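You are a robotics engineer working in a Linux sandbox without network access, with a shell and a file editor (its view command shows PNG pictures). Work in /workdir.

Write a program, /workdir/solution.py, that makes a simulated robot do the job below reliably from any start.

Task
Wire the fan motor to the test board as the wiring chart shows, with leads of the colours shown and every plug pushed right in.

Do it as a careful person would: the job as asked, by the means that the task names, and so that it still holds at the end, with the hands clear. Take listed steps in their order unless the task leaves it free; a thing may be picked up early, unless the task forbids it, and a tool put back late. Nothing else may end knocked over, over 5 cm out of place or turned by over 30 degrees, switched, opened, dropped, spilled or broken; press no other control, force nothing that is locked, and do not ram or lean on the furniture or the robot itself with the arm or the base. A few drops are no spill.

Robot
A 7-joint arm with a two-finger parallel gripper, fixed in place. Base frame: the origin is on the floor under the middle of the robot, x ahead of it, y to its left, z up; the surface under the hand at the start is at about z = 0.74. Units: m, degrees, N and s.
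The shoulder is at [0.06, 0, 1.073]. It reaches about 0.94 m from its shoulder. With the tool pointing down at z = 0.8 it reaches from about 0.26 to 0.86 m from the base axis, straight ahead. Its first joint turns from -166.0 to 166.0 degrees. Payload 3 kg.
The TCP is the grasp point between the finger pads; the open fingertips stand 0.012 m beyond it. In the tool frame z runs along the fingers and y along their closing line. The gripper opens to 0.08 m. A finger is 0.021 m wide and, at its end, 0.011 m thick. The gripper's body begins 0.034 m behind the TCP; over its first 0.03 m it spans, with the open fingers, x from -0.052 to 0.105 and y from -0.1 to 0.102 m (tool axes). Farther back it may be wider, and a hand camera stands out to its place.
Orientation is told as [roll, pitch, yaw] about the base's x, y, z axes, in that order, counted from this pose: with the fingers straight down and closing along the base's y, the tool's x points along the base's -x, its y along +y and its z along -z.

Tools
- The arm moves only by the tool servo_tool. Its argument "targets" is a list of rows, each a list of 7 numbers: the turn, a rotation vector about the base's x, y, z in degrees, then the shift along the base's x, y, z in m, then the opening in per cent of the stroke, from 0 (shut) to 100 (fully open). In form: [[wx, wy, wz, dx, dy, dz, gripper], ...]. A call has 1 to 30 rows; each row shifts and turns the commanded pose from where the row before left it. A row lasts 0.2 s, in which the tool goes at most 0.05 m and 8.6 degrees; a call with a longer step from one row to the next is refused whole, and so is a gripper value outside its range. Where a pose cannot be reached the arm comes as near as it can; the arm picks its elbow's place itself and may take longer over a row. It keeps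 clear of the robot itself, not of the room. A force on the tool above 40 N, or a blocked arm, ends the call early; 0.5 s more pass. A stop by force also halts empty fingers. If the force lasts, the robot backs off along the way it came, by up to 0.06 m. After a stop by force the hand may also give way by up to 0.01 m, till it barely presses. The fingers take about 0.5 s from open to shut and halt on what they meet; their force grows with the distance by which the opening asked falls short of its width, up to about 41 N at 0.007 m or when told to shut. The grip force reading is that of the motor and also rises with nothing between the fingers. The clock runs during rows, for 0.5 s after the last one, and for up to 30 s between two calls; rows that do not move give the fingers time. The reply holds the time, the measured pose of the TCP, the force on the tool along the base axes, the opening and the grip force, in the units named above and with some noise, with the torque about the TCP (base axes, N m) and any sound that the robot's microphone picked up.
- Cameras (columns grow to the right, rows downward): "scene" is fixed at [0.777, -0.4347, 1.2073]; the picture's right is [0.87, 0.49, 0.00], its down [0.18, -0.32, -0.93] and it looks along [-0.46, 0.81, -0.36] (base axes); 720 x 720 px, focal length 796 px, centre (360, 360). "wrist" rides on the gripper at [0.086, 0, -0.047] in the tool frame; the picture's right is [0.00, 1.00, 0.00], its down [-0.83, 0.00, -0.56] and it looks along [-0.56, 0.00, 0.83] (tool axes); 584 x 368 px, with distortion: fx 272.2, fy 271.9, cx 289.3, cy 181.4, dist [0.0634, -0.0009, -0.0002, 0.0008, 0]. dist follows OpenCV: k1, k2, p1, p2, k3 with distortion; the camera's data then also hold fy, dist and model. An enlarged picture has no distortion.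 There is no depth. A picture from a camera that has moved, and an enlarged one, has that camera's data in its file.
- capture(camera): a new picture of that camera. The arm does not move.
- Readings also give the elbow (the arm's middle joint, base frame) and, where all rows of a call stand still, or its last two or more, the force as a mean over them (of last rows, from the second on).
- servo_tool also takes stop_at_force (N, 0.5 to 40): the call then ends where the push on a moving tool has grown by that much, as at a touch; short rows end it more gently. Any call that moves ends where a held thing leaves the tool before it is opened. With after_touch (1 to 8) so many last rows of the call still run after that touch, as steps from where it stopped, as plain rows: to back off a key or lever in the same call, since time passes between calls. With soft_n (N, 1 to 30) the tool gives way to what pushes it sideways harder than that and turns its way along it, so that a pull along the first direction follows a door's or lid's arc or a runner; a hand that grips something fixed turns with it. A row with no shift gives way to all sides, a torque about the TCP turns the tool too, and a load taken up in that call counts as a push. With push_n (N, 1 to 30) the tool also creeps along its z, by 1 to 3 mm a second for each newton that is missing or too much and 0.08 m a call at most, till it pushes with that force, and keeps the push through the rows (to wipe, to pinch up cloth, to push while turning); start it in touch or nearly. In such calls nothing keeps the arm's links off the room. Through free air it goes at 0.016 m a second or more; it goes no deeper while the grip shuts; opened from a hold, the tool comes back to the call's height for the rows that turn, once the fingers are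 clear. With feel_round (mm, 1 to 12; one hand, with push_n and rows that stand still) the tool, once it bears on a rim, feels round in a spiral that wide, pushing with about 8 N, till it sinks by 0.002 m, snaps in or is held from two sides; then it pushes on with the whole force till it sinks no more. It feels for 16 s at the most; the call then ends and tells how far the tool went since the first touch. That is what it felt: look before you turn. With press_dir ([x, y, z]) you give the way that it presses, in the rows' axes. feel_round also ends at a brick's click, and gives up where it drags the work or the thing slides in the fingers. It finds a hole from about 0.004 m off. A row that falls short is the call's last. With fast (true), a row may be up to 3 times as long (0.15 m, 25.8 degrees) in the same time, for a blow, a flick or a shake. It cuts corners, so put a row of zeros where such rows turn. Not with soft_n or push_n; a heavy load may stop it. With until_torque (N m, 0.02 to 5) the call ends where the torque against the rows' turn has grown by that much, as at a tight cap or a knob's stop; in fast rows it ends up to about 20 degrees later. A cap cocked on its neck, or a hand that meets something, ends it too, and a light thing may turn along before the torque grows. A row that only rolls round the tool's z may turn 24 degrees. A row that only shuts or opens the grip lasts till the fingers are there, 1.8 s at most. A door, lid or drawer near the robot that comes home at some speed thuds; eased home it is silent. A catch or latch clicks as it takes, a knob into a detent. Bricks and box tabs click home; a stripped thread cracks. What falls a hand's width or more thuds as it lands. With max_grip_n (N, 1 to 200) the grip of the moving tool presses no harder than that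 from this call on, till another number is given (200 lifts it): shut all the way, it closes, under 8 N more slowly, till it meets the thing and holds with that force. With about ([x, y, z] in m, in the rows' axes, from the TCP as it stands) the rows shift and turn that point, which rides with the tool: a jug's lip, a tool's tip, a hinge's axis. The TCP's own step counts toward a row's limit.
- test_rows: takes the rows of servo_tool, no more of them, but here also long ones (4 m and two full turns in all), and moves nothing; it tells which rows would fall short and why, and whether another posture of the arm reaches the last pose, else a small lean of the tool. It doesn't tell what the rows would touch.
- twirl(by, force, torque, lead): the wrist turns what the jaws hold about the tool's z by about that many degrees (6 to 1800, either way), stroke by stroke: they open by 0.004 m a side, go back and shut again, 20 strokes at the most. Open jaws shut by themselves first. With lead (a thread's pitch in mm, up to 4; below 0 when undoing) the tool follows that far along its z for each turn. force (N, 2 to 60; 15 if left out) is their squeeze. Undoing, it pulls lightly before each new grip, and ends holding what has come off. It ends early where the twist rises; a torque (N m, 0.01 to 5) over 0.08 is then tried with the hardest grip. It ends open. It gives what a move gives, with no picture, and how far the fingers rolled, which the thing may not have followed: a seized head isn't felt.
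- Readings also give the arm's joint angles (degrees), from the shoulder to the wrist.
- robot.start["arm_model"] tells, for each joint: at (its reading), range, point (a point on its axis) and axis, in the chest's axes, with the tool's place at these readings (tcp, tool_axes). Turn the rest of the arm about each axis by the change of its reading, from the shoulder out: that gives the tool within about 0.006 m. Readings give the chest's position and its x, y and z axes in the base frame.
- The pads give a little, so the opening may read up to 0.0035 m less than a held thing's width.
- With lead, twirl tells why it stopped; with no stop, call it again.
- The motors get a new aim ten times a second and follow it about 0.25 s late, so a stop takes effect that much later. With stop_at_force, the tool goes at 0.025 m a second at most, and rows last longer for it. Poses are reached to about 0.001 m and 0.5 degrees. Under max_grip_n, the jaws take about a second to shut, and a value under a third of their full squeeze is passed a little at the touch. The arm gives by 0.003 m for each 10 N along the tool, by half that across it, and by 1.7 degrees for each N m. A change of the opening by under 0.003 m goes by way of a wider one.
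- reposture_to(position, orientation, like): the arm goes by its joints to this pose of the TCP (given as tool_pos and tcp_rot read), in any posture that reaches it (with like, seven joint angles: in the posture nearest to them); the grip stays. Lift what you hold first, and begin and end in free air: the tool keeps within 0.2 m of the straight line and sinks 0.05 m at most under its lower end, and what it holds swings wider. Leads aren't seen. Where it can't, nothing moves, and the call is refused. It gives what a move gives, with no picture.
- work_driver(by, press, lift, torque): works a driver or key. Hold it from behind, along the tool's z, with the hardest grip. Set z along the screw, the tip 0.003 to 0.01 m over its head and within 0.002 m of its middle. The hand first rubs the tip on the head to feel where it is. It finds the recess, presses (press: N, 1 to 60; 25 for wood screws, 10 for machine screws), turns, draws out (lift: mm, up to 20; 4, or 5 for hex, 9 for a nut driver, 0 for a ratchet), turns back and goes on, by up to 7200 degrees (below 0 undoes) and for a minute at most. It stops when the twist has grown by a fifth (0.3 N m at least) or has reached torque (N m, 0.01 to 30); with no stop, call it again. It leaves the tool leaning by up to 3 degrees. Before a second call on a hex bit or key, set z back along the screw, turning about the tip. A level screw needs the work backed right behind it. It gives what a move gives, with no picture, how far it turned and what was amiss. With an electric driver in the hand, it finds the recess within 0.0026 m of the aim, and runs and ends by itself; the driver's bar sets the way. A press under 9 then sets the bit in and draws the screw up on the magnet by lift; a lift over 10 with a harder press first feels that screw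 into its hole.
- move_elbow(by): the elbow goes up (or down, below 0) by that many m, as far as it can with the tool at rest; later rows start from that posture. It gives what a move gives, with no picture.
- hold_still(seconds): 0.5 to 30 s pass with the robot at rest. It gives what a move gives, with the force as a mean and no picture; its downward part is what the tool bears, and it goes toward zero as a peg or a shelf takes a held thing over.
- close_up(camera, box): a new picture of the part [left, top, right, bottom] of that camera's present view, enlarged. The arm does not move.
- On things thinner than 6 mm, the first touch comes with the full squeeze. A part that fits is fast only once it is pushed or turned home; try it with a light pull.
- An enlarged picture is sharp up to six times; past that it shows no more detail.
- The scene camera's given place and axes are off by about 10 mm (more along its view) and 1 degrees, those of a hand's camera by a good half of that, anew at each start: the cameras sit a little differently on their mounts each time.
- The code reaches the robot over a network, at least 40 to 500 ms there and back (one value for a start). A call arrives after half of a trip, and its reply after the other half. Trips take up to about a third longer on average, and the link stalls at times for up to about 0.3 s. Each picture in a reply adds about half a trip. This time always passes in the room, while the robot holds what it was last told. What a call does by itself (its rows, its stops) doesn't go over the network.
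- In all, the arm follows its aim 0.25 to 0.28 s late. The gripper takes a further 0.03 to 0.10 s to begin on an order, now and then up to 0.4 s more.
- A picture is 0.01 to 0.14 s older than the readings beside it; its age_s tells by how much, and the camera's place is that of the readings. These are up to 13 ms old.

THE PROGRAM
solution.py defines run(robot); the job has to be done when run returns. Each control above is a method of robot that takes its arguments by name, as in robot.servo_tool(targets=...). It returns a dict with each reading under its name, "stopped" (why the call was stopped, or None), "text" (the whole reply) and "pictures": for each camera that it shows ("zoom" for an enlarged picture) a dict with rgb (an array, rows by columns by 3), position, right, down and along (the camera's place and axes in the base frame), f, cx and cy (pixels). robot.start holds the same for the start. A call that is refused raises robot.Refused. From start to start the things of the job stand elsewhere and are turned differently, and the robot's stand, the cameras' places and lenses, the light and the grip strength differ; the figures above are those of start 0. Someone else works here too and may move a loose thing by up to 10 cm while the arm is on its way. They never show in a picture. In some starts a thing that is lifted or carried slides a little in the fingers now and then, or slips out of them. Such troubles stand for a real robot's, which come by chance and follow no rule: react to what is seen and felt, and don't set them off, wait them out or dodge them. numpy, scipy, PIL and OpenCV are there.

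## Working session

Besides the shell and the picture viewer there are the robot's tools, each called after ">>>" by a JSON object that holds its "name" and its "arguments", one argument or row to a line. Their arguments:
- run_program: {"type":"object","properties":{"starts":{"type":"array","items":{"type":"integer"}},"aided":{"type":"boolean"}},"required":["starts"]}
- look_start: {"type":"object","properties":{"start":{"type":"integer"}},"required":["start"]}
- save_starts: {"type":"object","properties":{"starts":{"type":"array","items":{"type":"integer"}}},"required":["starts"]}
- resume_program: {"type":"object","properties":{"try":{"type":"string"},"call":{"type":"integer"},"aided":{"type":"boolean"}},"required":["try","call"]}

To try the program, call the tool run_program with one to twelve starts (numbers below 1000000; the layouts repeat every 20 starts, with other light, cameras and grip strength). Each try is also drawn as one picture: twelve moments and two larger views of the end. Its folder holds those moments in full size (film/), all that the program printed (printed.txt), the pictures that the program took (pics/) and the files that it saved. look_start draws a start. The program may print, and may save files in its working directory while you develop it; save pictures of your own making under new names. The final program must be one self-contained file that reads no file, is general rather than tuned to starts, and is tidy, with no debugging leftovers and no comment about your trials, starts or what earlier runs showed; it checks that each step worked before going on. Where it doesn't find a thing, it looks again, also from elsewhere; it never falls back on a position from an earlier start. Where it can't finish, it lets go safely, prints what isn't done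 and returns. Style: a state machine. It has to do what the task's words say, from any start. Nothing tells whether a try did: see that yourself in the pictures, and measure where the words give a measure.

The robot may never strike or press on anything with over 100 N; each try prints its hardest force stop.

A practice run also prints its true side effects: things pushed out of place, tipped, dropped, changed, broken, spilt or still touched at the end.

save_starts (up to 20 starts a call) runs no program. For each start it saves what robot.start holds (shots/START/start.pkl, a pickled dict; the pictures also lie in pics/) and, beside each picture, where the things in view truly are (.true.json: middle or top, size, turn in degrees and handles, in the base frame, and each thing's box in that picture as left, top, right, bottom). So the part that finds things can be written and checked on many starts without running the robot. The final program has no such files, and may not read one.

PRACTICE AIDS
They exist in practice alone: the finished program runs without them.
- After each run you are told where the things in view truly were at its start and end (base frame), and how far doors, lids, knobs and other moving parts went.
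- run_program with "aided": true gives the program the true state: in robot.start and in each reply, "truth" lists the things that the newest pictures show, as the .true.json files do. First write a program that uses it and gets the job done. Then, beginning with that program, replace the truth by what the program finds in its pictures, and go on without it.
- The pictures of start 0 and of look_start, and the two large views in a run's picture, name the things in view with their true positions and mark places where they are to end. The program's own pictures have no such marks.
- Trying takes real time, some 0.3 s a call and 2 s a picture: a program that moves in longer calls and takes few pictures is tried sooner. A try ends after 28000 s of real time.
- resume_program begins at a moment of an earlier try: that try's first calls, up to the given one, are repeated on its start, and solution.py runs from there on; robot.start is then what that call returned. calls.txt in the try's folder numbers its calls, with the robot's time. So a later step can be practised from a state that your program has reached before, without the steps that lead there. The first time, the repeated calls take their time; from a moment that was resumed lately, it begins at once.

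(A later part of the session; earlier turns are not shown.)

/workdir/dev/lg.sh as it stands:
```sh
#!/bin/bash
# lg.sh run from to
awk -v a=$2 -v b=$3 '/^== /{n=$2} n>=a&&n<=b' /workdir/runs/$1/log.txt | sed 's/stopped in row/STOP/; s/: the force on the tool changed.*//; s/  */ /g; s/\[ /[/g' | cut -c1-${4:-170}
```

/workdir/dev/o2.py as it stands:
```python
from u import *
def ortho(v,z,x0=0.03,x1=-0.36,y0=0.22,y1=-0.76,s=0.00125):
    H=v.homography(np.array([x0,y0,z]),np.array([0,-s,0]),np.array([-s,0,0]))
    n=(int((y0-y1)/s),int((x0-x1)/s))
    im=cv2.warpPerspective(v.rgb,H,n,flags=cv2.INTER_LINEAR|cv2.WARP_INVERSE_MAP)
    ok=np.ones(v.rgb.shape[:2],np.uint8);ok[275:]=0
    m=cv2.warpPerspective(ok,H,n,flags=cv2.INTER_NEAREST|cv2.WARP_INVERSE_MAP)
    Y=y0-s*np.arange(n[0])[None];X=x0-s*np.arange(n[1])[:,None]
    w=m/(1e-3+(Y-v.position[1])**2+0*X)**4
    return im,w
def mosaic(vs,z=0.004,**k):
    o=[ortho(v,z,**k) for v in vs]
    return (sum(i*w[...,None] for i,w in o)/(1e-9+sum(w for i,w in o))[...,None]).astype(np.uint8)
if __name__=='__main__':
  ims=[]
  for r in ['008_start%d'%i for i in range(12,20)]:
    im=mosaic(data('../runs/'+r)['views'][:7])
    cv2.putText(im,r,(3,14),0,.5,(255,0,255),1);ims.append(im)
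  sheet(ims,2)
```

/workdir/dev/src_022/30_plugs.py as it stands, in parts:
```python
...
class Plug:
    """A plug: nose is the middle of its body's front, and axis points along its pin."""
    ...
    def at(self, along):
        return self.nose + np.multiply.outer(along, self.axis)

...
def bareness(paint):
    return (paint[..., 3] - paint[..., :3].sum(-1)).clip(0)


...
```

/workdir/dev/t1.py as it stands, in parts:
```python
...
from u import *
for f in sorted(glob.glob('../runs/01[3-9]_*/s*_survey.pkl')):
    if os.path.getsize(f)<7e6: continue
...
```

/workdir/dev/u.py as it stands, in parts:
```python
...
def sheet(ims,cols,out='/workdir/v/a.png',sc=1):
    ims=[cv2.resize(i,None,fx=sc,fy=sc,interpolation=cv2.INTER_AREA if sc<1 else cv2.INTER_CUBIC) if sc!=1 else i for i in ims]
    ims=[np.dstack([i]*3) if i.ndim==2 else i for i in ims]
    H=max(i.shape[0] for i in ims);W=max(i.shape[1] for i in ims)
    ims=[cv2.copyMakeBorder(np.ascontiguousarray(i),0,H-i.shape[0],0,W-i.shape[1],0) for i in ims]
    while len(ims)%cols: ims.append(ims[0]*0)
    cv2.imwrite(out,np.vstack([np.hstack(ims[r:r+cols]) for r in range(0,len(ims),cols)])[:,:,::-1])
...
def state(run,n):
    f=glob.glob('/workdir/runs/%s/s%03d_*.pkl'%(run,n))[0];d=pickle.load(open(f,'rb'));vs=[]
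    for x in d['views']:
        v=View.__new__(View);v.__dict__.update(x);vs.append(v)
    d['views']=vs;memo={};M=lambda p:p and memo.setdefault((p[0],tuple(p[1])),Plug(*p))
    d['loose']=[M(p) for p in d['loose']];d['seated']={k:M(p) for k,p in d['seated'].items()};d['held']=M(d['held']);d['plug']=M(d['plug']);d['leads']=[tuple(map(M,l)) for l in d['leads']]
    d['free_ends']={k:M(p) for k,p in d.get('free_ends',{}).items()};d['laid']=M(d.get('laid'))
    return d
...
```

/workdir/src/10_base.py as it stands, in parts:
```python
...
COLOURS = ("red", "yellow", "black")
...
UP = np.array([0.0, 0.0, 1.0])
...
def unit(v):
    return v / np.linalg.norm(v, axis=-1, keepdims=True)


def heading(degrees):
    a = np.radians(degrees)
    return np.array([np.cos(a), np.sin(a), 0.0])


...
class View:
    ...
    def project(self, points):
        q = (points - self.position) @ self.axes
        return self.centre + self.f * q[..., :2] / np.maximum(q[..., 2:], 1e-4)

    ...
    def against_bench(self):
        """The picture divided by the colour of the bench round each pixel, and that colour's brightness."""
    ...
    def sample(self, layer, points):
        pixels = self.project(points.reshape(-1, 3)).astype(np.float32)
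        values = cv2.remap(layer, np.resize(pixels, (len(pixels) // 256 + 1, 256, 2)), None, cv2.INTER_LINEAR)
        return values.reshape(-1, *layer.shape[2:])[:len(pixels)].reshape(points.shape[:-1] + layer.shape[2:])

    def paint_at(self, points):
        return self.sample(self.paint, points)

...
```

View /workdir/runs/030_start1008/film.png

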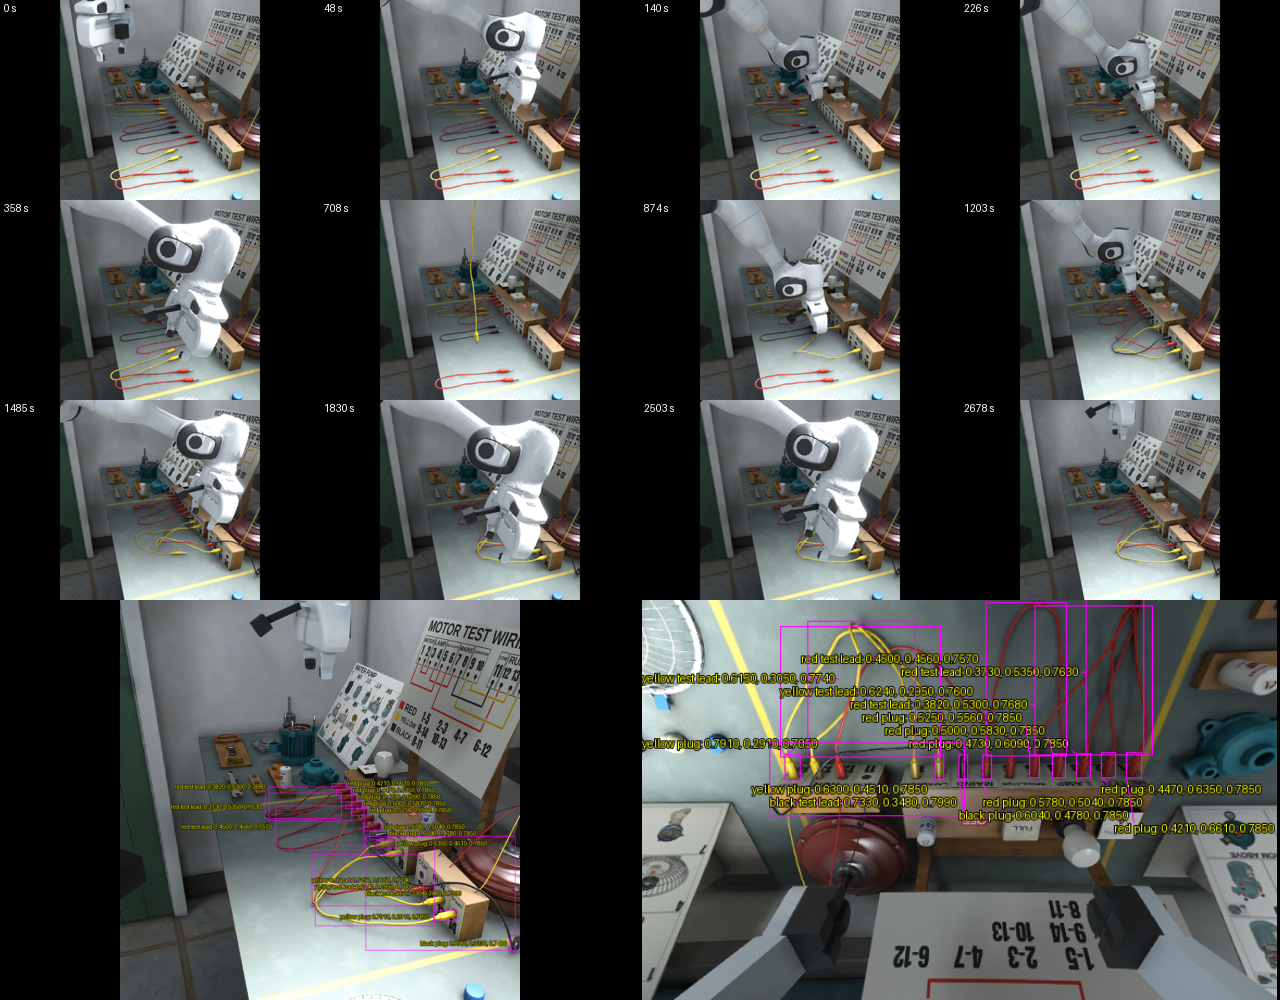

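```bash
cd /workdir; dev/lg.sh 030_start1008 122 132 200 | grep -v '^ t.*op 0.0[028]' | head -50; dev/r <<'E'
from o2 import *
d=state('030_start1008',122)
ims=[]
pl=Plug('black',d['sockets'][8][0],heading(d['sockets'][8][1]))
for v in d['views']:
    c=v.project(pl.at(-0.025)).astype(int)
    if 60<c[0]<524 and 30<c[1]<330:
        p=v.paint; m=(np.dstack([p[...,0]+p[...,1],p[...,1],p[...,2]]).clip(0,1)*255+(1-p[...,3:])*np.array([0,120,0])).clip(0,255).astype(np.uint8)
        sl=np.s_[max(c[1]-50,0):c[1]+40,c[0]-60:c[0]+60]
        g=(255*(v.rgb/255.)**0.6).astype(np.uint8)
        ims+=[np.vstack([g[sl],m[sl]])]
        side=unit(np.cross(UP,pl.axis)); pts=pl.at(np.linspace(-0.036,-0.012,10))[:,None]+np.multiply.outer((-0.002,0,0.002),side)
        pa=v.paint_at(pts); print((v.position*1000).round(), pa.reshape(-1,4).mean(0).round(2), v.sample(v.rgb.astype(np.float32),pts).mean((0,1)).round(), v.sample(v.against_bench[0].astype(np.float32),pts).mean((0,1)).round(2))
sheet(ims,4,sc=2.6)
E
```

```text
== 122 survey t=1203 real=1099
!! The plug has come out of socket 8.
!! # ends []
 y0.76(-86,-88,6;-13) y0.48(-95,-127,6;-12)
!! # B8(-12,-259,45;0)?
== 123 choose t=1236 real=1334
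 black [-13. -412. 45.] yaw -0 -> (8, 11) cost 0.70 gap 0.024 [0. -6. -0.] [-21.3 -412. 53.4] entry [-1. 0. 14.] plug in 0.7
== 124 approach t=1236 real=1335
 t1246 p [-24.1 -411.3 105.3] aim-p [1.4 -0.7 1.6] [0.1 -5.8 -0.1] F [0.2 -0.7 -0.5] op 0.0799 0.1 
!! Setback: the plug is no longer where it was.
 t1248 p [-25.7 -409.5 104.1] aim-p [1.6 -1.8 1.2] [0.1 -5.8 -0.1] F [-0.1 -0.5 0.1] op 0.0799 0.0 
 t1249 p [-25.7 -409.5 104. ] aim-p [1.6 -1.8 1.3] [0.1 -5.8 -0.1] F [0.4 -0.2 0.3] op 0.0799 0.0 
 t1250 p [-26.5 -406.8 102.5] aim-p [0.8 -2.7 1.5] [0.1 -5.8 -0.1] F [-0.7 0.6 0.1] op 0.0799 0.0 
 t1251 p [-27.8 -407.8 108.8] aim-p [2.2 -1.6 1.2] [0.1 -5.8 -0.1] F [0. -0.8 -0.2] op 0.0799 0.1 
== 125 survey t=1251 real=1345
!! # ends []
 y0.75(-86,-88,6;-13) y0.47(-95,-127,6;-12)
!! # B8(-12,-259,45;0)?
== 126 choose t=1284 real=1409
 black [-13. -412. 45.] yaw -0 -> (8, 11) cost 2.30 gap 0.024 [0. -6. -0.] [-21.3 -412. 53.4] entry [-1. 0. 14.] plug in 2.3
== 127 approach t=1284 real=1410
 t1290 p [-25.2 -408.9 107.5] aim-p [2.5 -3.1 -0.6] [-0.2 -5.9 -0.2] F [0.9 0.5 -0.1] op 0.0799 0.0 
== 128 reach t=1290 real=1414
== 129 take t=1299 real=1422
 t1301 p [-21.6 -412.2 54. ] aim-p [1. -1.8 1.1] [-0.3 -6.1 -0.2] F [0.2 -0.4 0.1] op 0.0116 8.1 
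 t1302 p [-21.6 -412.2 54. ] aim-p [1. -1.8 1.1] [-0.3 -6.1 -0.2] F [0.2 -0.4 0.1] op 0.0111 15.8 
!! heard pop
 t1304 p [-48. -410.3 53.6] aim-p [1. -1.9 0.4] [-0.3 -6.1 -0.2] F [0.8 -0.1 -0.1] op 0.0111 15.9 pop 
 t1305 p [-47.6 -412.8 72.9] aim-p [0.6 0.6 1.1] [-0.3 -6.1 -0.2] F [0.6 -1.1 0.1] op 0.0111 15.4 
 t1306 p [-47.6 -412.7 72.8] aim-p [0.6 0.4 1.2] [-0.3 -6.1 -0.2] F [-0.1 -0. -0.3] op 0.0111 15.5 
== 130 unplug t=1306 real=1442
== 131 lift t=1306 real=1442
 t1310 p [-100.9 -409.5 116.6] aim-p [0.9 -2.7 3.4] [-0. 28. -0.2] F [-0.2 -0.4 -0.5] op 0.0111 15.6 
 t1318 p [-99.3 -410.2 317.7] aim-p [-0.7 -2. 2.3] [-0. 27.9 -0.2] F [0.5 -0.6 -1.6] op 0.0111 15.4 
 t1324 p [-132.9 -409.4 417.4] aim-p [0. 0. 0.] [-0. 8.9 0. ] F [0.4 0.7 -1.7] op 0.0111 15.3 STOP 8
 t1326 p [-138.9 -409.8 437.2] aim-p [0. 0. 0.] [-0.3 4.9 -0.2] F [2.1 2.1 -4.3] op 0.0111 15.9 STOP 2
!! heard thud
 t1328 p [-149.1 -411.6 464.6] aim-p [0. 0. 0.] [-0.3 0.6 -0.1] F [0.4 -1.4 -0.5] op 0.0 19.7 thud STOP 3: the held thing left the tool; the commanded pose is 
 t1331 p [-170.3 -413.6 528.3] aim-p [0.3 1.4 1.7] [-0. -12.1 -0.1] F [0.4 0.1 0.4] op 0.0 19.2 
!! Setback: the plug slipped from the fingers.
 t1332 p [-170. -414.3 527.7] aim-p [-0.3 0.7 0.6] [-0. -12.1 0. ] F [-0. 0.3 0.3] op 0.0 19.6 
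 t1333 p [-170. -414.3 527.7] aim-p [-0.4 0.6 0.6] [-0. -12.1 0. ] F [-0.3 -0.3 -0.2] op 0.0 19.3 
 t1334 p [-169. -414.6 526.7] aim-p [-0.9 0.4 1. ] [-0. -12.1 0. ] F [-0.9 0.2 0.8] op 0.0 19.8 
 t1335 p [-169.2 -414.6 526.6] aim-p [-0.8 0.4 1.1] [-0. -12.1 0. ] F [0.4 0.1 -0.1] op 0.0 20.2 
== 132 survey t=1335 real=1515
 y0.76(-86,-88,6;-13) y0.49(-95,-127,6;-13)
[-160. -273.  260.] [0.   0.   0.28 0.68] [70. 77. 82.] [0.93 0.91 0.94]
[-157. -383.  262.] [0.   0.   0.63 0.93] [48. 54. 59.] [0.75 0.73 0.78]
[-155. -162.  262.] [0.   0.   0.68 0.95] [41. 46. 49.] [0.83 0.78 0.81]
```

View /workdir/v/a.png

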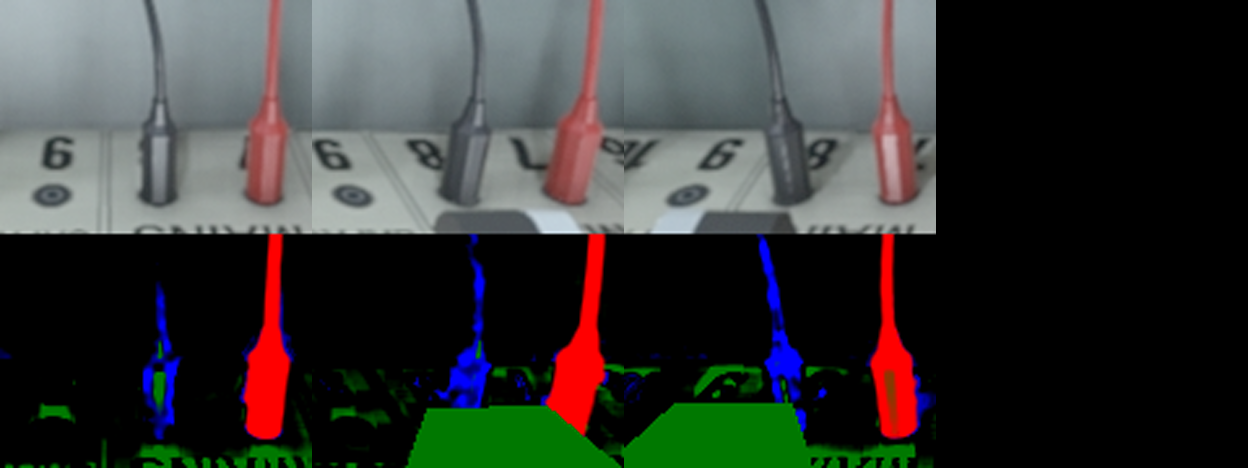

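```bash
cd /workdir; grep -c 'come out' runs/0[123]*/log.txt | grep -v ':0'; for r in $(grep -l 'come out' runs/01[3-9]*/log.txt runs/0[23]*/log.txt); do echo "## $r"; grep -E '^==|come out|heard pop' $r | grep -B3 'come out' | tr '\n' ' ' | cut -c1-600; echo; done; dev/r <<'E'
from o2 import *
import random
random.seed(2)
def share(pl,vs,a=-0.036,b=-0.012):
    side=unit(np.cross(UP,pl.axis)); pts=pl.at(np.linspace(a,b,10))[:,None]+np.multiply.outer((-0.002,0,0.002),side)
    pa=np.array([v.paint_at(pts) for v in vs]); c=pa[...,COLOURS.index(pl.colour)].sum(); bare=bareness(pa).sum()
    return c,bare
rows=[]
runs=sorted(glob.glob('/workdir/runs/0[23]*_start*'))+sorted(glob.glob('/workdir/runs/01[7-9]*_start*'))
for r in runs:
    run=r.split('/')[-1]; fs=sorted(glob.glob(r+'/s*_survey.pkl'))
    if len(fs)<10: continue
    for f in (fs[7],fs[-2],fs[-1]):
        n=int(f.split('/')[-1][1:4]); d=state(run,n); vs=d['views'][:7]
        for k,(pl,yaw) in d['sockets'].items():
            if k in d['seated']:
                c,b=share(d['seated'][k],vs); rows.append((1,d['seated'][k].colour,c/(c+b),c+b,run,n,k))
            else:
                for col in COLOURS:
                    c,b=share(Plug(col,pl,heading(yaw)),vs); rows.append((0,col,c/(c+b),c+b,run,n,k))
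pickle.dump(rows,open('gone.pkl','wb'))
for col in COLOURS:
    s=np.array([r[2] for r in rows if r[0] and r[1]==col]); e=np.array([r[2] for r in rows if not r[0] and r[1]==col])
    print(col,'seated',len(s),np.percentile(s,[0,1,5,20,50]).round(2),'empty',len(e),np.percentile(e,[50,80,95,99,100]).round(2))
print([ (round(r[2],2),)+r[4:] for r in sorted([r for r in rows if r[0]],key=lambda r:r[2])[:12]])
E
```

```text
runs/011_start102/log.txt:2
runs/011_start104/log.txt:2
runs/019_start151/log.txt:1
runs/020_start166/log.txt:1
runs/030_start1008/log.txt:1
## runs/019_start151/log.txt
== 142 survey t=1203 real=1009 !! heard pop !! heard pop !! The plug has come out of socket 7. 

## runs/020_start166/log.txt
== 206 press_again t=2064 real=1969 == 207 press_again t=2078 real=1975 == 208 survey t=2091 real=1982 !! The plug has come out of socket 12. 

## runs/030_start1008/log.txt
== 120 approach t=1182 real=1081 == 121 reach t=1191 real=1085 == 122 survey t=1203 real=1099 !! The plug has come out of socket 8. 

red seated 1280 [0.89 1.   1.   1.   1.  ] empty 535 [0.   0.   0.   0.   0.29]
yellow seated 631 [0.75 0.94 0.98 1.   1.  ] empty 535 [0.   0.   0.02 0.08 0.41]
black seated 326 [0.59 0.66 0.79 0.87 0.94] empty 535 [0.05 0.1  0.15 0.22 0.59]
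[(np.float32(0.59), '021_start165', 160, 8), (np.float32(0.6), '021_start165', 69, 8), (np.float32(0.61), '021_start165', 145, 8), (np.float32(0.66), '021_start186', 212, 11), (np.float32(0.67), '021_start171', 162, 8), (np.float32(0.67), '021_start165', 145, 11), (np.float32(0.7), '021_start186', 227, 11), (np.float32(0.71), '021_start165', 69, 11), (np.float32(0.75), '018_start153', 180, 8), (np.float32(0.75), '030_start175', 149, 14), (np.float32(0.75), '020_start166', 283, 11), (np.float32(0.76), '019_start144', 68, 8)]
```

```bash
cd /workdir; dev/r <<'E'
from o2 import *
def share(pl,vs,a=-0.036,b=-0.012):
    side=unit(np.cross(UP,pl.axis)); pts=pl.at(np.linspace(a,b,10))[:,None]+np.multiply.outer((-0.002,0,0.002),side)
    pa=np.array([v.paint_at(pts) for v in vs]); c=pa[...,COLOURS.index(pl.colour)].sum((1,2)); bare=bareness(pa).sum((1,2))
    return c,bare
for f in sorted(glob.glob('/workdir/runs/030_start1008/s*_survey.pkl'))[9:17]:
  n=int(f.split('/')[-1][1:4]); d=state('030_start1008',n)
  for k in (8,11):
    pl=Plug('black',d['sockets'][k][0],heading(d['sockets'][k][1]))
    c,b=share(pl,d['views']); print(n,k,' '.join('%d/%d'%(x,y) for x,y in zip(c,b) if x+y>1), '-> %.2f %.2f'%(c[:7].sum()/(c+b)[:7].sum(),c.sum()/(c+b).sum()))
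d=state('030_start1008',122); ims=[]
for v in d['views'][2:5]+d['views'][9:12]:
    p=v.paint; m=(np.dstack([p[...,0]+p[...,1],p[...,1],p[...,2]]).clip(0,1)*255+(1-p[...,3:])*np.array([0,120,0])).clip(0,255).astype(np.uint8)
    ims+=[v.rgb,m]
sheet(ims[:8],2,sc=0.85)
E
```

```text
90 8 0/30 0/26 0/28 -> 0.00 0.00
90 11 21/6 5/9 5/8 17/3 -> 0.64 0.64
99 8 24/4 13/13 20/7 -> 0.69 0.69
99 11 17/5 6/6 2/13 24/3 -> 0.64 0.64
109 8 17/11 5/18 22/6 -> 0.55 0.55
109 11 22/4 4/9 6/8 12/7 -> 0.61 0.61
118 8 23/5 7/14 19/9 -> 0.63 0.63
118 11 7/9 4/9 9/6 23/1 -> 0.62 0.62
122 8 21/6 9/6 8/11 2/20 9/20 19/9 6/15 20/8 -> 0.44 0.50
122 11 22/0 6/5 15/2 18/8 5/6 3/9 14/5 -> 0.85 0.70
125 8 14/14 4/22 22/2 21/5 9/11 7/13 0/25 11/18 -> 0.51 0.44
125 11 22/5 7/8 5/7 13/4 21/1 8/5 15/4 -> 0.64 0.71
132 8 11/18 12/16 14/1 21/5 9/6 14/15 3/24 7/22 -> 0.50 0.46
132 11 4/25 1/22 1/28 4/25 5/22 2/24 2/23 -> 0.11 0.12
142 8 15/13 6/20 11/1 21/3 7/3 10/13 0/26 5/24 -> 0.49 0.42
142 11 0/29 2/20 0/29 0/28 0/26 3/18 0/28 -> 0.02 0.04
```

View /workdir/v/a.png

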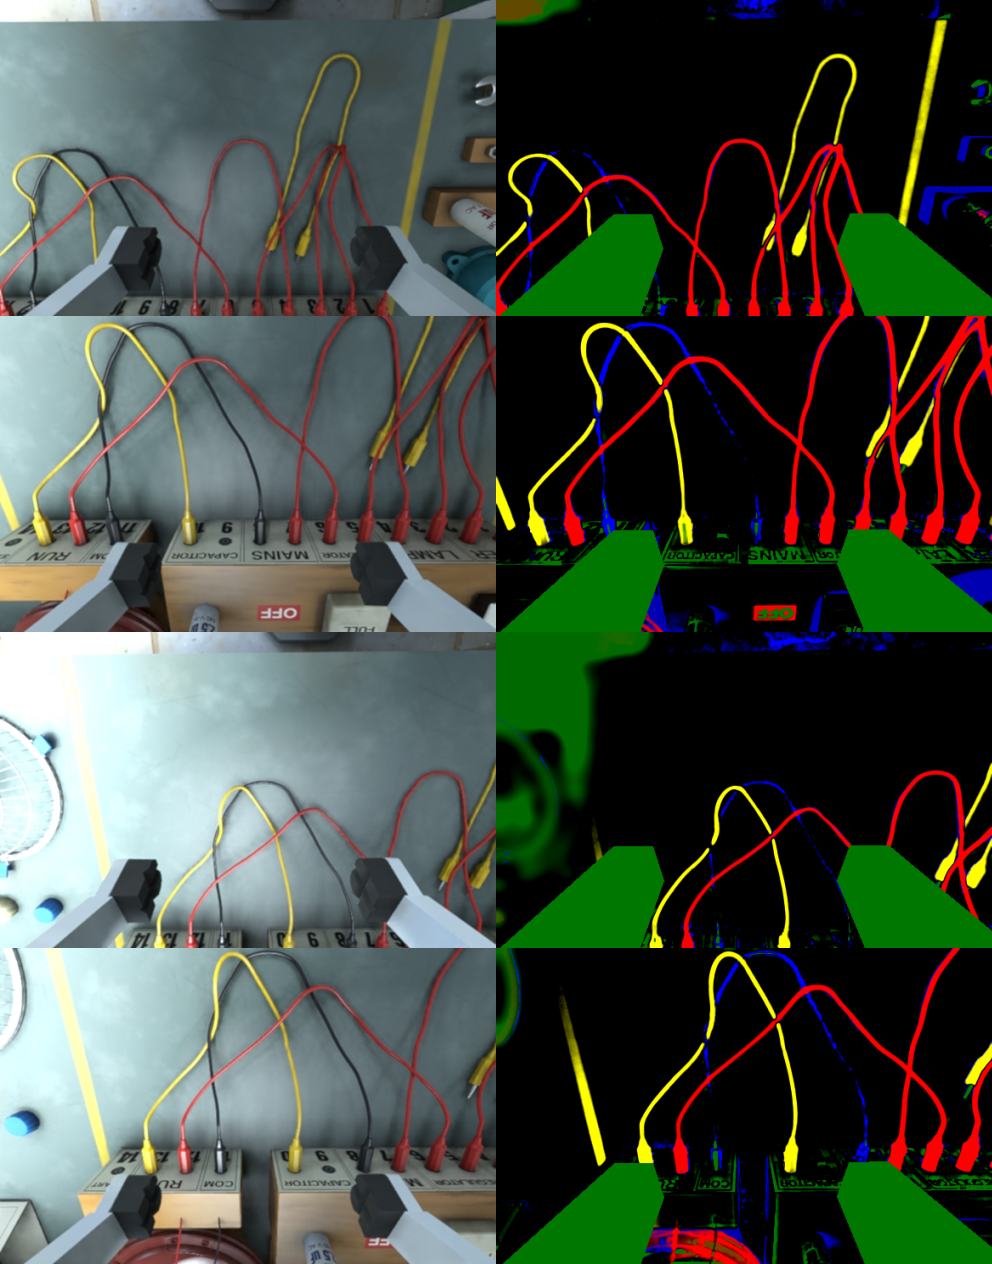

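```bash
cd /workdir; for r in runs/030_* runs/022_*; do echo -n "$r: "; grep -A1 -E '^== [0-9]+ (lift|carry|put_down)' $r/log.txt | grep -oE 'op 0\.0[01][0-9]* [0-9.]+' | awk '{printf "%d ", $3}'; echo; done | cut -c1-150; dev/lg.sh 030_start1015 120 124 200
```

```text
runs/030_start1002: 39 43 38 42 43 37 42 43 39 38 42 42 43 38 38 
runs/030_start1005: 16 17 17 17 17 17 17 17 17 17 17 17 18 17 
runs/030_start1008: 16 15 15 15 15 15 15 15 15 15 15 15 15 16 15 
runs/030_start1011: 33 36 32 37 33 33 37 34 37 36 32 36 36 33 
runs/030_start1015: 37 38 38 37 41 38 37 38 42 38 37 42 42 41 41 
runs/030_start1026: 34 37 37 33 37 33 34 34 34 33 37 37 33 37 37 34 34 
runs/030_start1033: 28 29 29 29 18 28 17 28 28 29 28 26 28 18 28 26 28 
runs/030_start1053: 17 17 29 17 28 18 18 18 17 18 17 25 29 17 29 
runs/030_start1060: 34 34 30 33 34 30 30 34 34 33 30 34 33 34 29 33 31 34 
runs/030_start1077: 32 37 33 33 37 33 33 33 33 32 36 32 32 36 33 
runs/030_start1085: 39 40 39 40 43 43 39 43 44 39 44 44 44 44 
runs/030_start175: 29 33 29 29 29 33 33 33 29 29 32 32 32 32 33 
runs/022_start175: 33 32 32 32 32 33 33 29 33 32 29 32 32 33 32 29 29 32 33 33 29 29 33 33 29 33 33 29 29 33 30 33 33 33 32 28 33 32 29 
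runs/022_start176: 34 37 34 33 38 37 37 33 38 37 38 38 33 37 
runs/022_start177: 29 27 27 30 30 30 29 27 29 27 27 29 29 30 
runs/022_start178: 36 40 40 40 41 36 36 41 36 36 41 36 40 41 41 41 41 40 41 21 41 
runs/022_start179: 38 38 37 34 34 38 33 38 38 37 37 38 33 33 38 
runs/022_start180: 31 34 30 31 35 35 31 34 31 35 34 31 34 35 35 31 34 
runs/022_start181: 29 29 32 28 28 28 31 28 29 32 31 28 32 31 
runs/022_start182: 15 15 24 16 15 15 24 15 15 16 16 15 15 15 
runs/022_start183: 33 34 34 34 30 33 33 30 30 33 34 30 34 30 
runs/022_start187: 41 37 36 37 37 37 36 36 41 36 41 36 36 41 
runs/022_start189: 29 27 30 30 29 27 30 26 30 27 27 27 30 26 
runs/022_start206: 15 14 24 15 14 24 23 15 14 15 24 14 23 23 14 15 
== 120 approach t=1088 real=987
 t1097 p [-183.2 -6.2 106.3] aim-p [1.6 1.8 -1.3] [0.4 -6. 15.6] F [-0.2 0.7 -0.1] op 0.0799 0.0 
== 121 reach t=1097 real=991
 t1098 p [-182.9 -6.1 77.9] aim-p [1.3 1.7 0.1] [0.4 -5.9 15.5] F [0.3 0.3 -0.6] op 0.0001 30.1 
 t1102 p [-179.6 -3.8 20.4] aim-p [-0.8 1.2 -0.5] [0.4 -5.8 15.5] F [-0.4 -0.4 -1.4] op 0.0001 29.9 
 t1103 p [-179.6 -3.8 20.5] aim-p [-0.8 1.2 -0.6] [0.4 -5.9 15.5] F [0. 0.2 0. ] op 0.0159 0.0 
 t1104 p [-180.8 -4.3 20.3] aim-p [-1. 1.3 -0.4] [0.4 -5.9 15.5] F [0.5 -0.1 -0.1] op 0.0159 0.1 
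 t1106 p [-181. -4.7 13.7] aim-p [-1. 1.8 -0.4] [0.4 -5.9 15.5] F [0.4 2.3 1.8] op 0.0159 0.0 
== 122 take t=1106 real=995
 t1108 p [-181.6 -5.2 13.7] aim-p [-0.4 2.3 -0.4] [0.2 -5.7 15.5] F [0.6 -0.8 3.6] op 0.0033 8.2 
 t1110 p [-181.6 -5.3 13.7] aim-p [-0.4 2.4 -0.4] [0.2 -5.7 15.5] F [0.4 -0.1 3.6] op 0.0032 16.4 
 t1111 p [-181.3 -5.9 32.9] aim-p [-0.7 3. 0.4] [0.2 -5.7 15.5] F [-0.3 0.5 0.1] op 0.0032 16.1 
 t1112 p [-181.2 -5.8 32.8] aim-p [-0.8 2.9 0.5] [0.2 -5.7 15.5] F [-0.4 -0. 0. ] op 0.0027 42.1 
== 123 put_down t=1112 real=1002
 t1118 p [-181.2 -5.1 130.6] aim-p [-0.8 2.2 -0. ] [0.2 -5.7 15.4] F [0.2 0.5 0.3] op 0.0025 42.1 
 t1121 p [-183.7 -81.6 129.3] aim-p [-1.4 0.8 0.8] [-0. -0.2 0.1] F [0.6 -0.2 -0.3] op 0.0025 42.5 
 t1126 p [-209.2 -83.2 45.7] aim-p [-0.9 2.4 -1.7] [-0. -0.2 0.1] F [0. 0.9 0.5] op 0.0025 41.3 
 t1129 p [-208.7 -81.9 14.3] aim-p [-1.4 1.1 -0. ] [-0. -0.2 0.1] F [0.8 -0.8 1.5] op 0.0025 41.7 STOP 11
 t1130 p [-209.8 -82.2 14.2] aim-p [-0.3 1.4 -0.2] [-0. -0.2 0.1] F [0.6 0.7 2.7] op 0.0025 42.4 
 t1136 p [-208.9 -82.3 14. ] aim-p [-1.2 1.5 0. ] [-0. -0.3 0.1] F [2.8 0.3 0.9] op 0.0204 0.0 
 t1137 p [-207.6 -83.7 14.1] aim-p [-1.3 1.4 -0.1] [-0. -0.3 0.1] F [2.7 0.9 0.7] op 0.021 0.0 
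 t1140 p [-208.8 -84.1 62. ] aim-p [-0.1 1.8 -2. ] [-0. -0.2 0.1] F [-0.1 0.4 0.5] op 0.0224 0.1 
 t1141 p [-208.1 -85.4 63.7] aim-p [-0.7 1.3 -1.7] [-0. -0.2 0.2] F [0.8 -0.2 -0.5] op 0.0224 0.0 
 t1144 p [-205.8 -87.1 107.1] aim-p [-3. 3. -0.] [0. -0.4 0. ] F [5.2 1.1 -1.9] op 0.0226 0.0 STOP 10
 t1145 p [-206.3 -86.4 109. ] aim-p [-2.5 2.3 1. ] [0. -0.6 -0.1] F [7.6 1.8 -3.1] op 0.0226 0.2 
== 124 survey t=1145 real=1044
!! HARD 4: the force on the tool passed its limit at 56 N (the readings a
 t1147 p [-191.1 -20.7 145. ] aim-p [0. 0. 0.] [-0. 7.1 -1.2] F [11.7 -2. -6.8] op 0.0269 0.0 STOP 4: the force on the tool passed its limit at 56 N (the 
 r0.71(-121,-34,6;-27) r0.64(-147,-68,6;-46)
```

```bash
cd /workdir; dev/lg.sh 030_start1008 8 8 200; awk 'NR>=40 && NR<=62' runs/030_start1008/calls.txt | cut -c1-120 | tr '\n' ';'; dev/lg.sh 030_start1053 8 8 200;  dev/lg.sh 030_start1053 18 18 200; dev/lg.sh 030_start1053 27 27 200
```

```text
== 8 take t=93 real=105
 t95 p [-80.4 -167.9 13. ] aim-p [-0.3 -1.1 2.3] [0. -5.8 8.7] F [-0.7 -0.2 2.8] op 0.0116 10.3 
 t96 p [-80.4 -167.8 13. ] aim-p [-0.3 -1.2 2.3] [0. -5.8 8.7] F [-0.6 0.1 2.6] op 0.0114 16.2 
 t97 p [-79.4 -167.7 33. ] aim-p [-1.3 -1.2 2.3] [0. -5.8 8.7] F [-0.6 -1. -0.5] op 0.0114 16.2 
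 t98 p [-79.5 -167.8 32.7] aim-p [-1.2 -1.2 2.6] [0. -5.8 8.7] F [0. -0. -0.1] op 0.0114 16.3 
40 48.1 s servo_tool;41 48.3 s close_up;42 50.4 s servo_tool;43 50.5 s close_up;44 52.6 s servo_tool;45 52.8 s close_up;46 54.9 s servo_tool;47 55.0 s close_up;48 57.2 s servo_tool;49 57.3 s close_up;50 61.4 s servo_tool;51 61.5 s close_up;52 63.6 s servo_tool;53 63.8 s close_up;54 65.9 s servo_tool;55 66.0 s close_up;56 68.1 s servo_tool;57 68.3 s close_up;58 70.4 s servo_tool;59 70.5 s close_up;60 72.7 s servo_tool;61 72.8 s close_up;62 74.9 s servo_tool;== 8 take t=91 real=85
 t93 p [-59.6 -19.7 14.6] aim-p [2.1 0.3 -0. ] [0.2 -5.9 -7.8] F [0.1 0.1 0.1] op 0.0114 8.2 
 t94 p [-59.6 -19.7 14.6] aim-p [2.1 0.3 -0. ] [0.2 -5.9 -7.8] F [0.1 -0. -0.2] op 0.0113 18.0 
 t96 p [-59.8 -19.7 34.7] aim-p [2.3 0.3 -0.1] [0.2 -5.9 -7.8] F [0.8 -0.6 -0.2] op 0.0113 17.6 
 t97 p [-59.8 -19.8 34.4] aim-p [2.3 0.4 0.2] [0.2 -5.9 -7.8] F [0.2 -0.2 0.1] op 0.0113 17.9 
== 18 take t=201 real=185
 t203 p [-164.2 6.3 15.4] aim-p [-0.1 -0.9 -0.4] [0.1 -6.2 20.4] F [0.1 -0.3 0.2] op 0.0114 9.9 
 t204 p [-164.3 6.2 15.3] aim-p [0. -0.8 -0.3] [0.1 -6.2 20.4] F [0.3 -0.2 0.1] op 0.0111 17.8 
 t206 p [-164.1 5.5 35.7] aim-p [-0.2 -0.1 -0.7] [0.1 -6.2 20.4] F [0.1 0.6 0.6] op 0.0111 18.1 
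 t208 p [-164.1 5.5 35.5] aim-p [-0.1 -0.1 -0.5] [0.1 -6.2 20.4] F [0. -0.3 -0.2] op 0.0111 18.5 
== 27 take t=275 real=251
 t277 p [-64.2 -332.1 14.4] aim-p [-0.1 -0.1 0.6] [-0.1 -6.2 4.6] F [0.1 0.1 -0.1] op 0.0117 9.0 
 t278 p [-64.2 -332.1 14.4] aim-p [-0.1 -0.1 0.6] [-0.1 -6.2 4.6] F [-0.1 0.1 0. ] op 0.0111 13.9 
 t280 p [-64.8 -331.5 33.6] aim-p [0.5 -0.7 1.4] [-0.1 -6.1 4.6] F [0.7 0.1 0.1] op 0.011 17.0 
 t282 p [-64.8 -331.6 33.4] aim-p [0.5 -0.5 1.6] [-0.1 -6.1 4.6] F [-0.3 0. 0.1] op 0.0108 28.9 
```

```bash
cd /workdir; awk '$2>86 && $2<99' runs/030_start1008/calls.txt | cut -c1-100 | tr '\n' ';'; cat > solution.py <<'E'
def run(robot):
    def grip(pct, force, rows=2):
        k = {} if force is None else {"max_grip_n": force}
        r = robot.servo_tool(targets=[[0, 0, 0, 0, 0, 0, pct]] * rows, **k)
        return "%s@%s:%.1f/%.1f" % (pct, force, r["opening"] * 1000, r["grasp_force"])
    for seq in ([(0, 7), (0, 18), (0, 200), (0, 200)], [(0, 7), (0, 18), (0, 60)], [(0, 7), (0, 18), (0, 45)], [(0, 7), (0, 18), (0, 30)], [(0, 7), (0, 18), (4, 200), (0, 200)],
                [(0, 7), (0, 13), (0, 200)], [(0, 7), (0, 200)], [(0, 7), (0, 18), (0, 7), (0, 200)], [(0, 7), (0, 15), (0, 200)], [(0, 7), (0, 18), (0, 24), (0, 200)], [(0, 7), (0, 12), (0, 200)], [(0, 200)]):
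        print(" ".join(grip(*s) for s in seq))
        grip(28, 200)
E
```

```text
67 87.6 s servo_tool;68 88.7 s servo_tool;69 89.7 s servo_tool;70 92.8 s servo_tool;71 94.8 s servo_tool;72 95.9 s servo_tool;73 97.3 s servo_tool;74 98.4 s servo_tool;
```

>>> {"name": "resume_program", "arguments": {
  "try": "030_start1008",
  "call": 70
}}

```text
start 1008: the program ran to its end; ended at 155 s after 49 calls; force stops 1, the hardest at 40 N; side effects: none; picture: runs/031_start1008/film.png
truly, at the start (base frame, m): red test lead middle [0.254, 0.54, 0.742]; red plug middle [0.359, 0.622, 0.746], turned -61.0 degrees; red plug middle [0.378, 0.587, 0.746], turned -61.0 degrees; yellow test lead middle [0.332, 0.46, 0.742]; yellow plug middle [0.433, 0.547, 0.746], turned -58.0 degrees; yellow plug middle [0.454, 0.513, 0.746], turned -58.0 degrees; red test lead middle [0.431, 0.383, 0.742]; red plug middle [0.494, 0.498, 0.746], turned -36.0 degrees; red plug middle [0.527, 0.475, 0.746], turned -36.0 degrees; black test lead middle [0.462, 0.325, 0.742]; black plug middle [0.543, 0.431, 0.746], turned -47.0 degrees; black plug middle [0.571, 0.401, 0.746], turned -47.0 degrees; red test lead middle [0.555, 0.294, 0.742]; red plug middle [0.631, 0.403, 0.746], turned -43.0 degrees; red plug middle [0.66, 0.376, 0.746], turned -44.0 degrees; yellow test lead middle [0.546, 0.16, 0.742]
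truly, at the end (base frame, m): red test lead middle [0.254, 0.54, 0.742]; red plug middle [0.359, 0.622, 0.746], turned -61.0 degrees; red plug middle [0.378, 0.587, 0.746], turned -61.0 degrees; yellow test lead middle [0.332, 0.46, 0.742]; yellow plug middle [0.433, 0.547, 0.746], turned -58.0 degrees; yellow plug middle [0.454, 0.513, 0.746], turned -58.0 degrees; red test lead middle [0.431, 0.383, 0.742]; red plug middle [0.494, 0.499, 0.746], turned -36.0 degrees; red plug middle [0.527, 0.475, 0.746], turned -36.0 degrees; black test lead middle [0.462, 0.325, 0.742]; black plug middle [0.543, 0.431, 0.746], turned -47.0 degrees; black plug middle [0.571, 0.401, 0.746], turned -47.0 degrees; red test lead middle [0.555, 0.294, 0.742]; red plug middle [0.631, 0.403, 0.746], turned -43.0 degrees; red plug middle [0.66, 0.376, 0.746], turned -44.0 degrees; yellow test lead middle [0.546, 0.16, 0.742]
0@7:11.5/5.6 0@18:11.0/14.6 0@200:11.3/25.1 0@200:11.3/25.2
0@7:11.1/10.7 0@18:11.1/16.3 0@60:11.1/15.7
0@7:11.4/10.8 0@18:11.2/16.6 0@45:11.2/15.8
0@7:11.6/10.2 0@18:10.9/16.5 0@30:10.9/15.8
0@7:11.4/9.5 0@18:11.1/16.1 4@200:11.1/15.5 0@200:11.1/15.7
0@7:11.3/9.2 0@13:11.2/12.0 0@200:11.2/25.2
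0@7:11.7/4.1 0@200:10.8/25.1
0@7:11.5/4.8 0@18:11.2/14.7 0@7:11.4/9.0 0@200:10.9/24.8
0@7:11.7/4.5 0@15:11.3/15.0 0@200:10.9/24.8
0@7:11.6/4.6 0@18:11.4/15.0 0@24:11.1/25.1 0@200:11.1/25.0
0@7:11.9/4.3 0@12:11.2/11.4 0@200:11.0/25.0
0@200:10.8/24.8
```

```bash
cd /workdir; cat $(ls -d runs/* | tail -1)/printed.txt
```

```text
0@7:11.5/5.6 0@18:11.0/14.6 0@200:11.3/25.1 0@200:11.3/25.2
0@7:11.1/10.7 0@18:11.1/16.3 0@60:11.1/15.7
0@7:11.4/10.8 0@18:11.2/16.6 0@45:11.2/15.8
0@7:11.6/10.2 0@18:10.9/16.5 0@30:10.9/15.8
0@7:11.4/9.5 0@18:11.1/16.1 4@200:11.1/15.5 0@200:11.1/15.7
0@7:11.3/9.2 0@13:11.2/12.0 0@200:11.2/25.2
0@7:11.7/4.1 0@200:10.8/25.1
0@7:11.5/4.8 0@18:11.2/14.7 0@7:11.4/9.0 0@200:10.9/24.8
0@7:11.7/4.5 0@15:11.3/15.0 0@200:10.9/24.8
0@7:11.6/4.6 0@18:11.4/15.0 0@24:11.1/25.1 0@200:11.1/25.0
0@7:11.9/4.3 0@12:11.2/11.4 0@200:11.0/25.0
0@200:10.8/24.8
```

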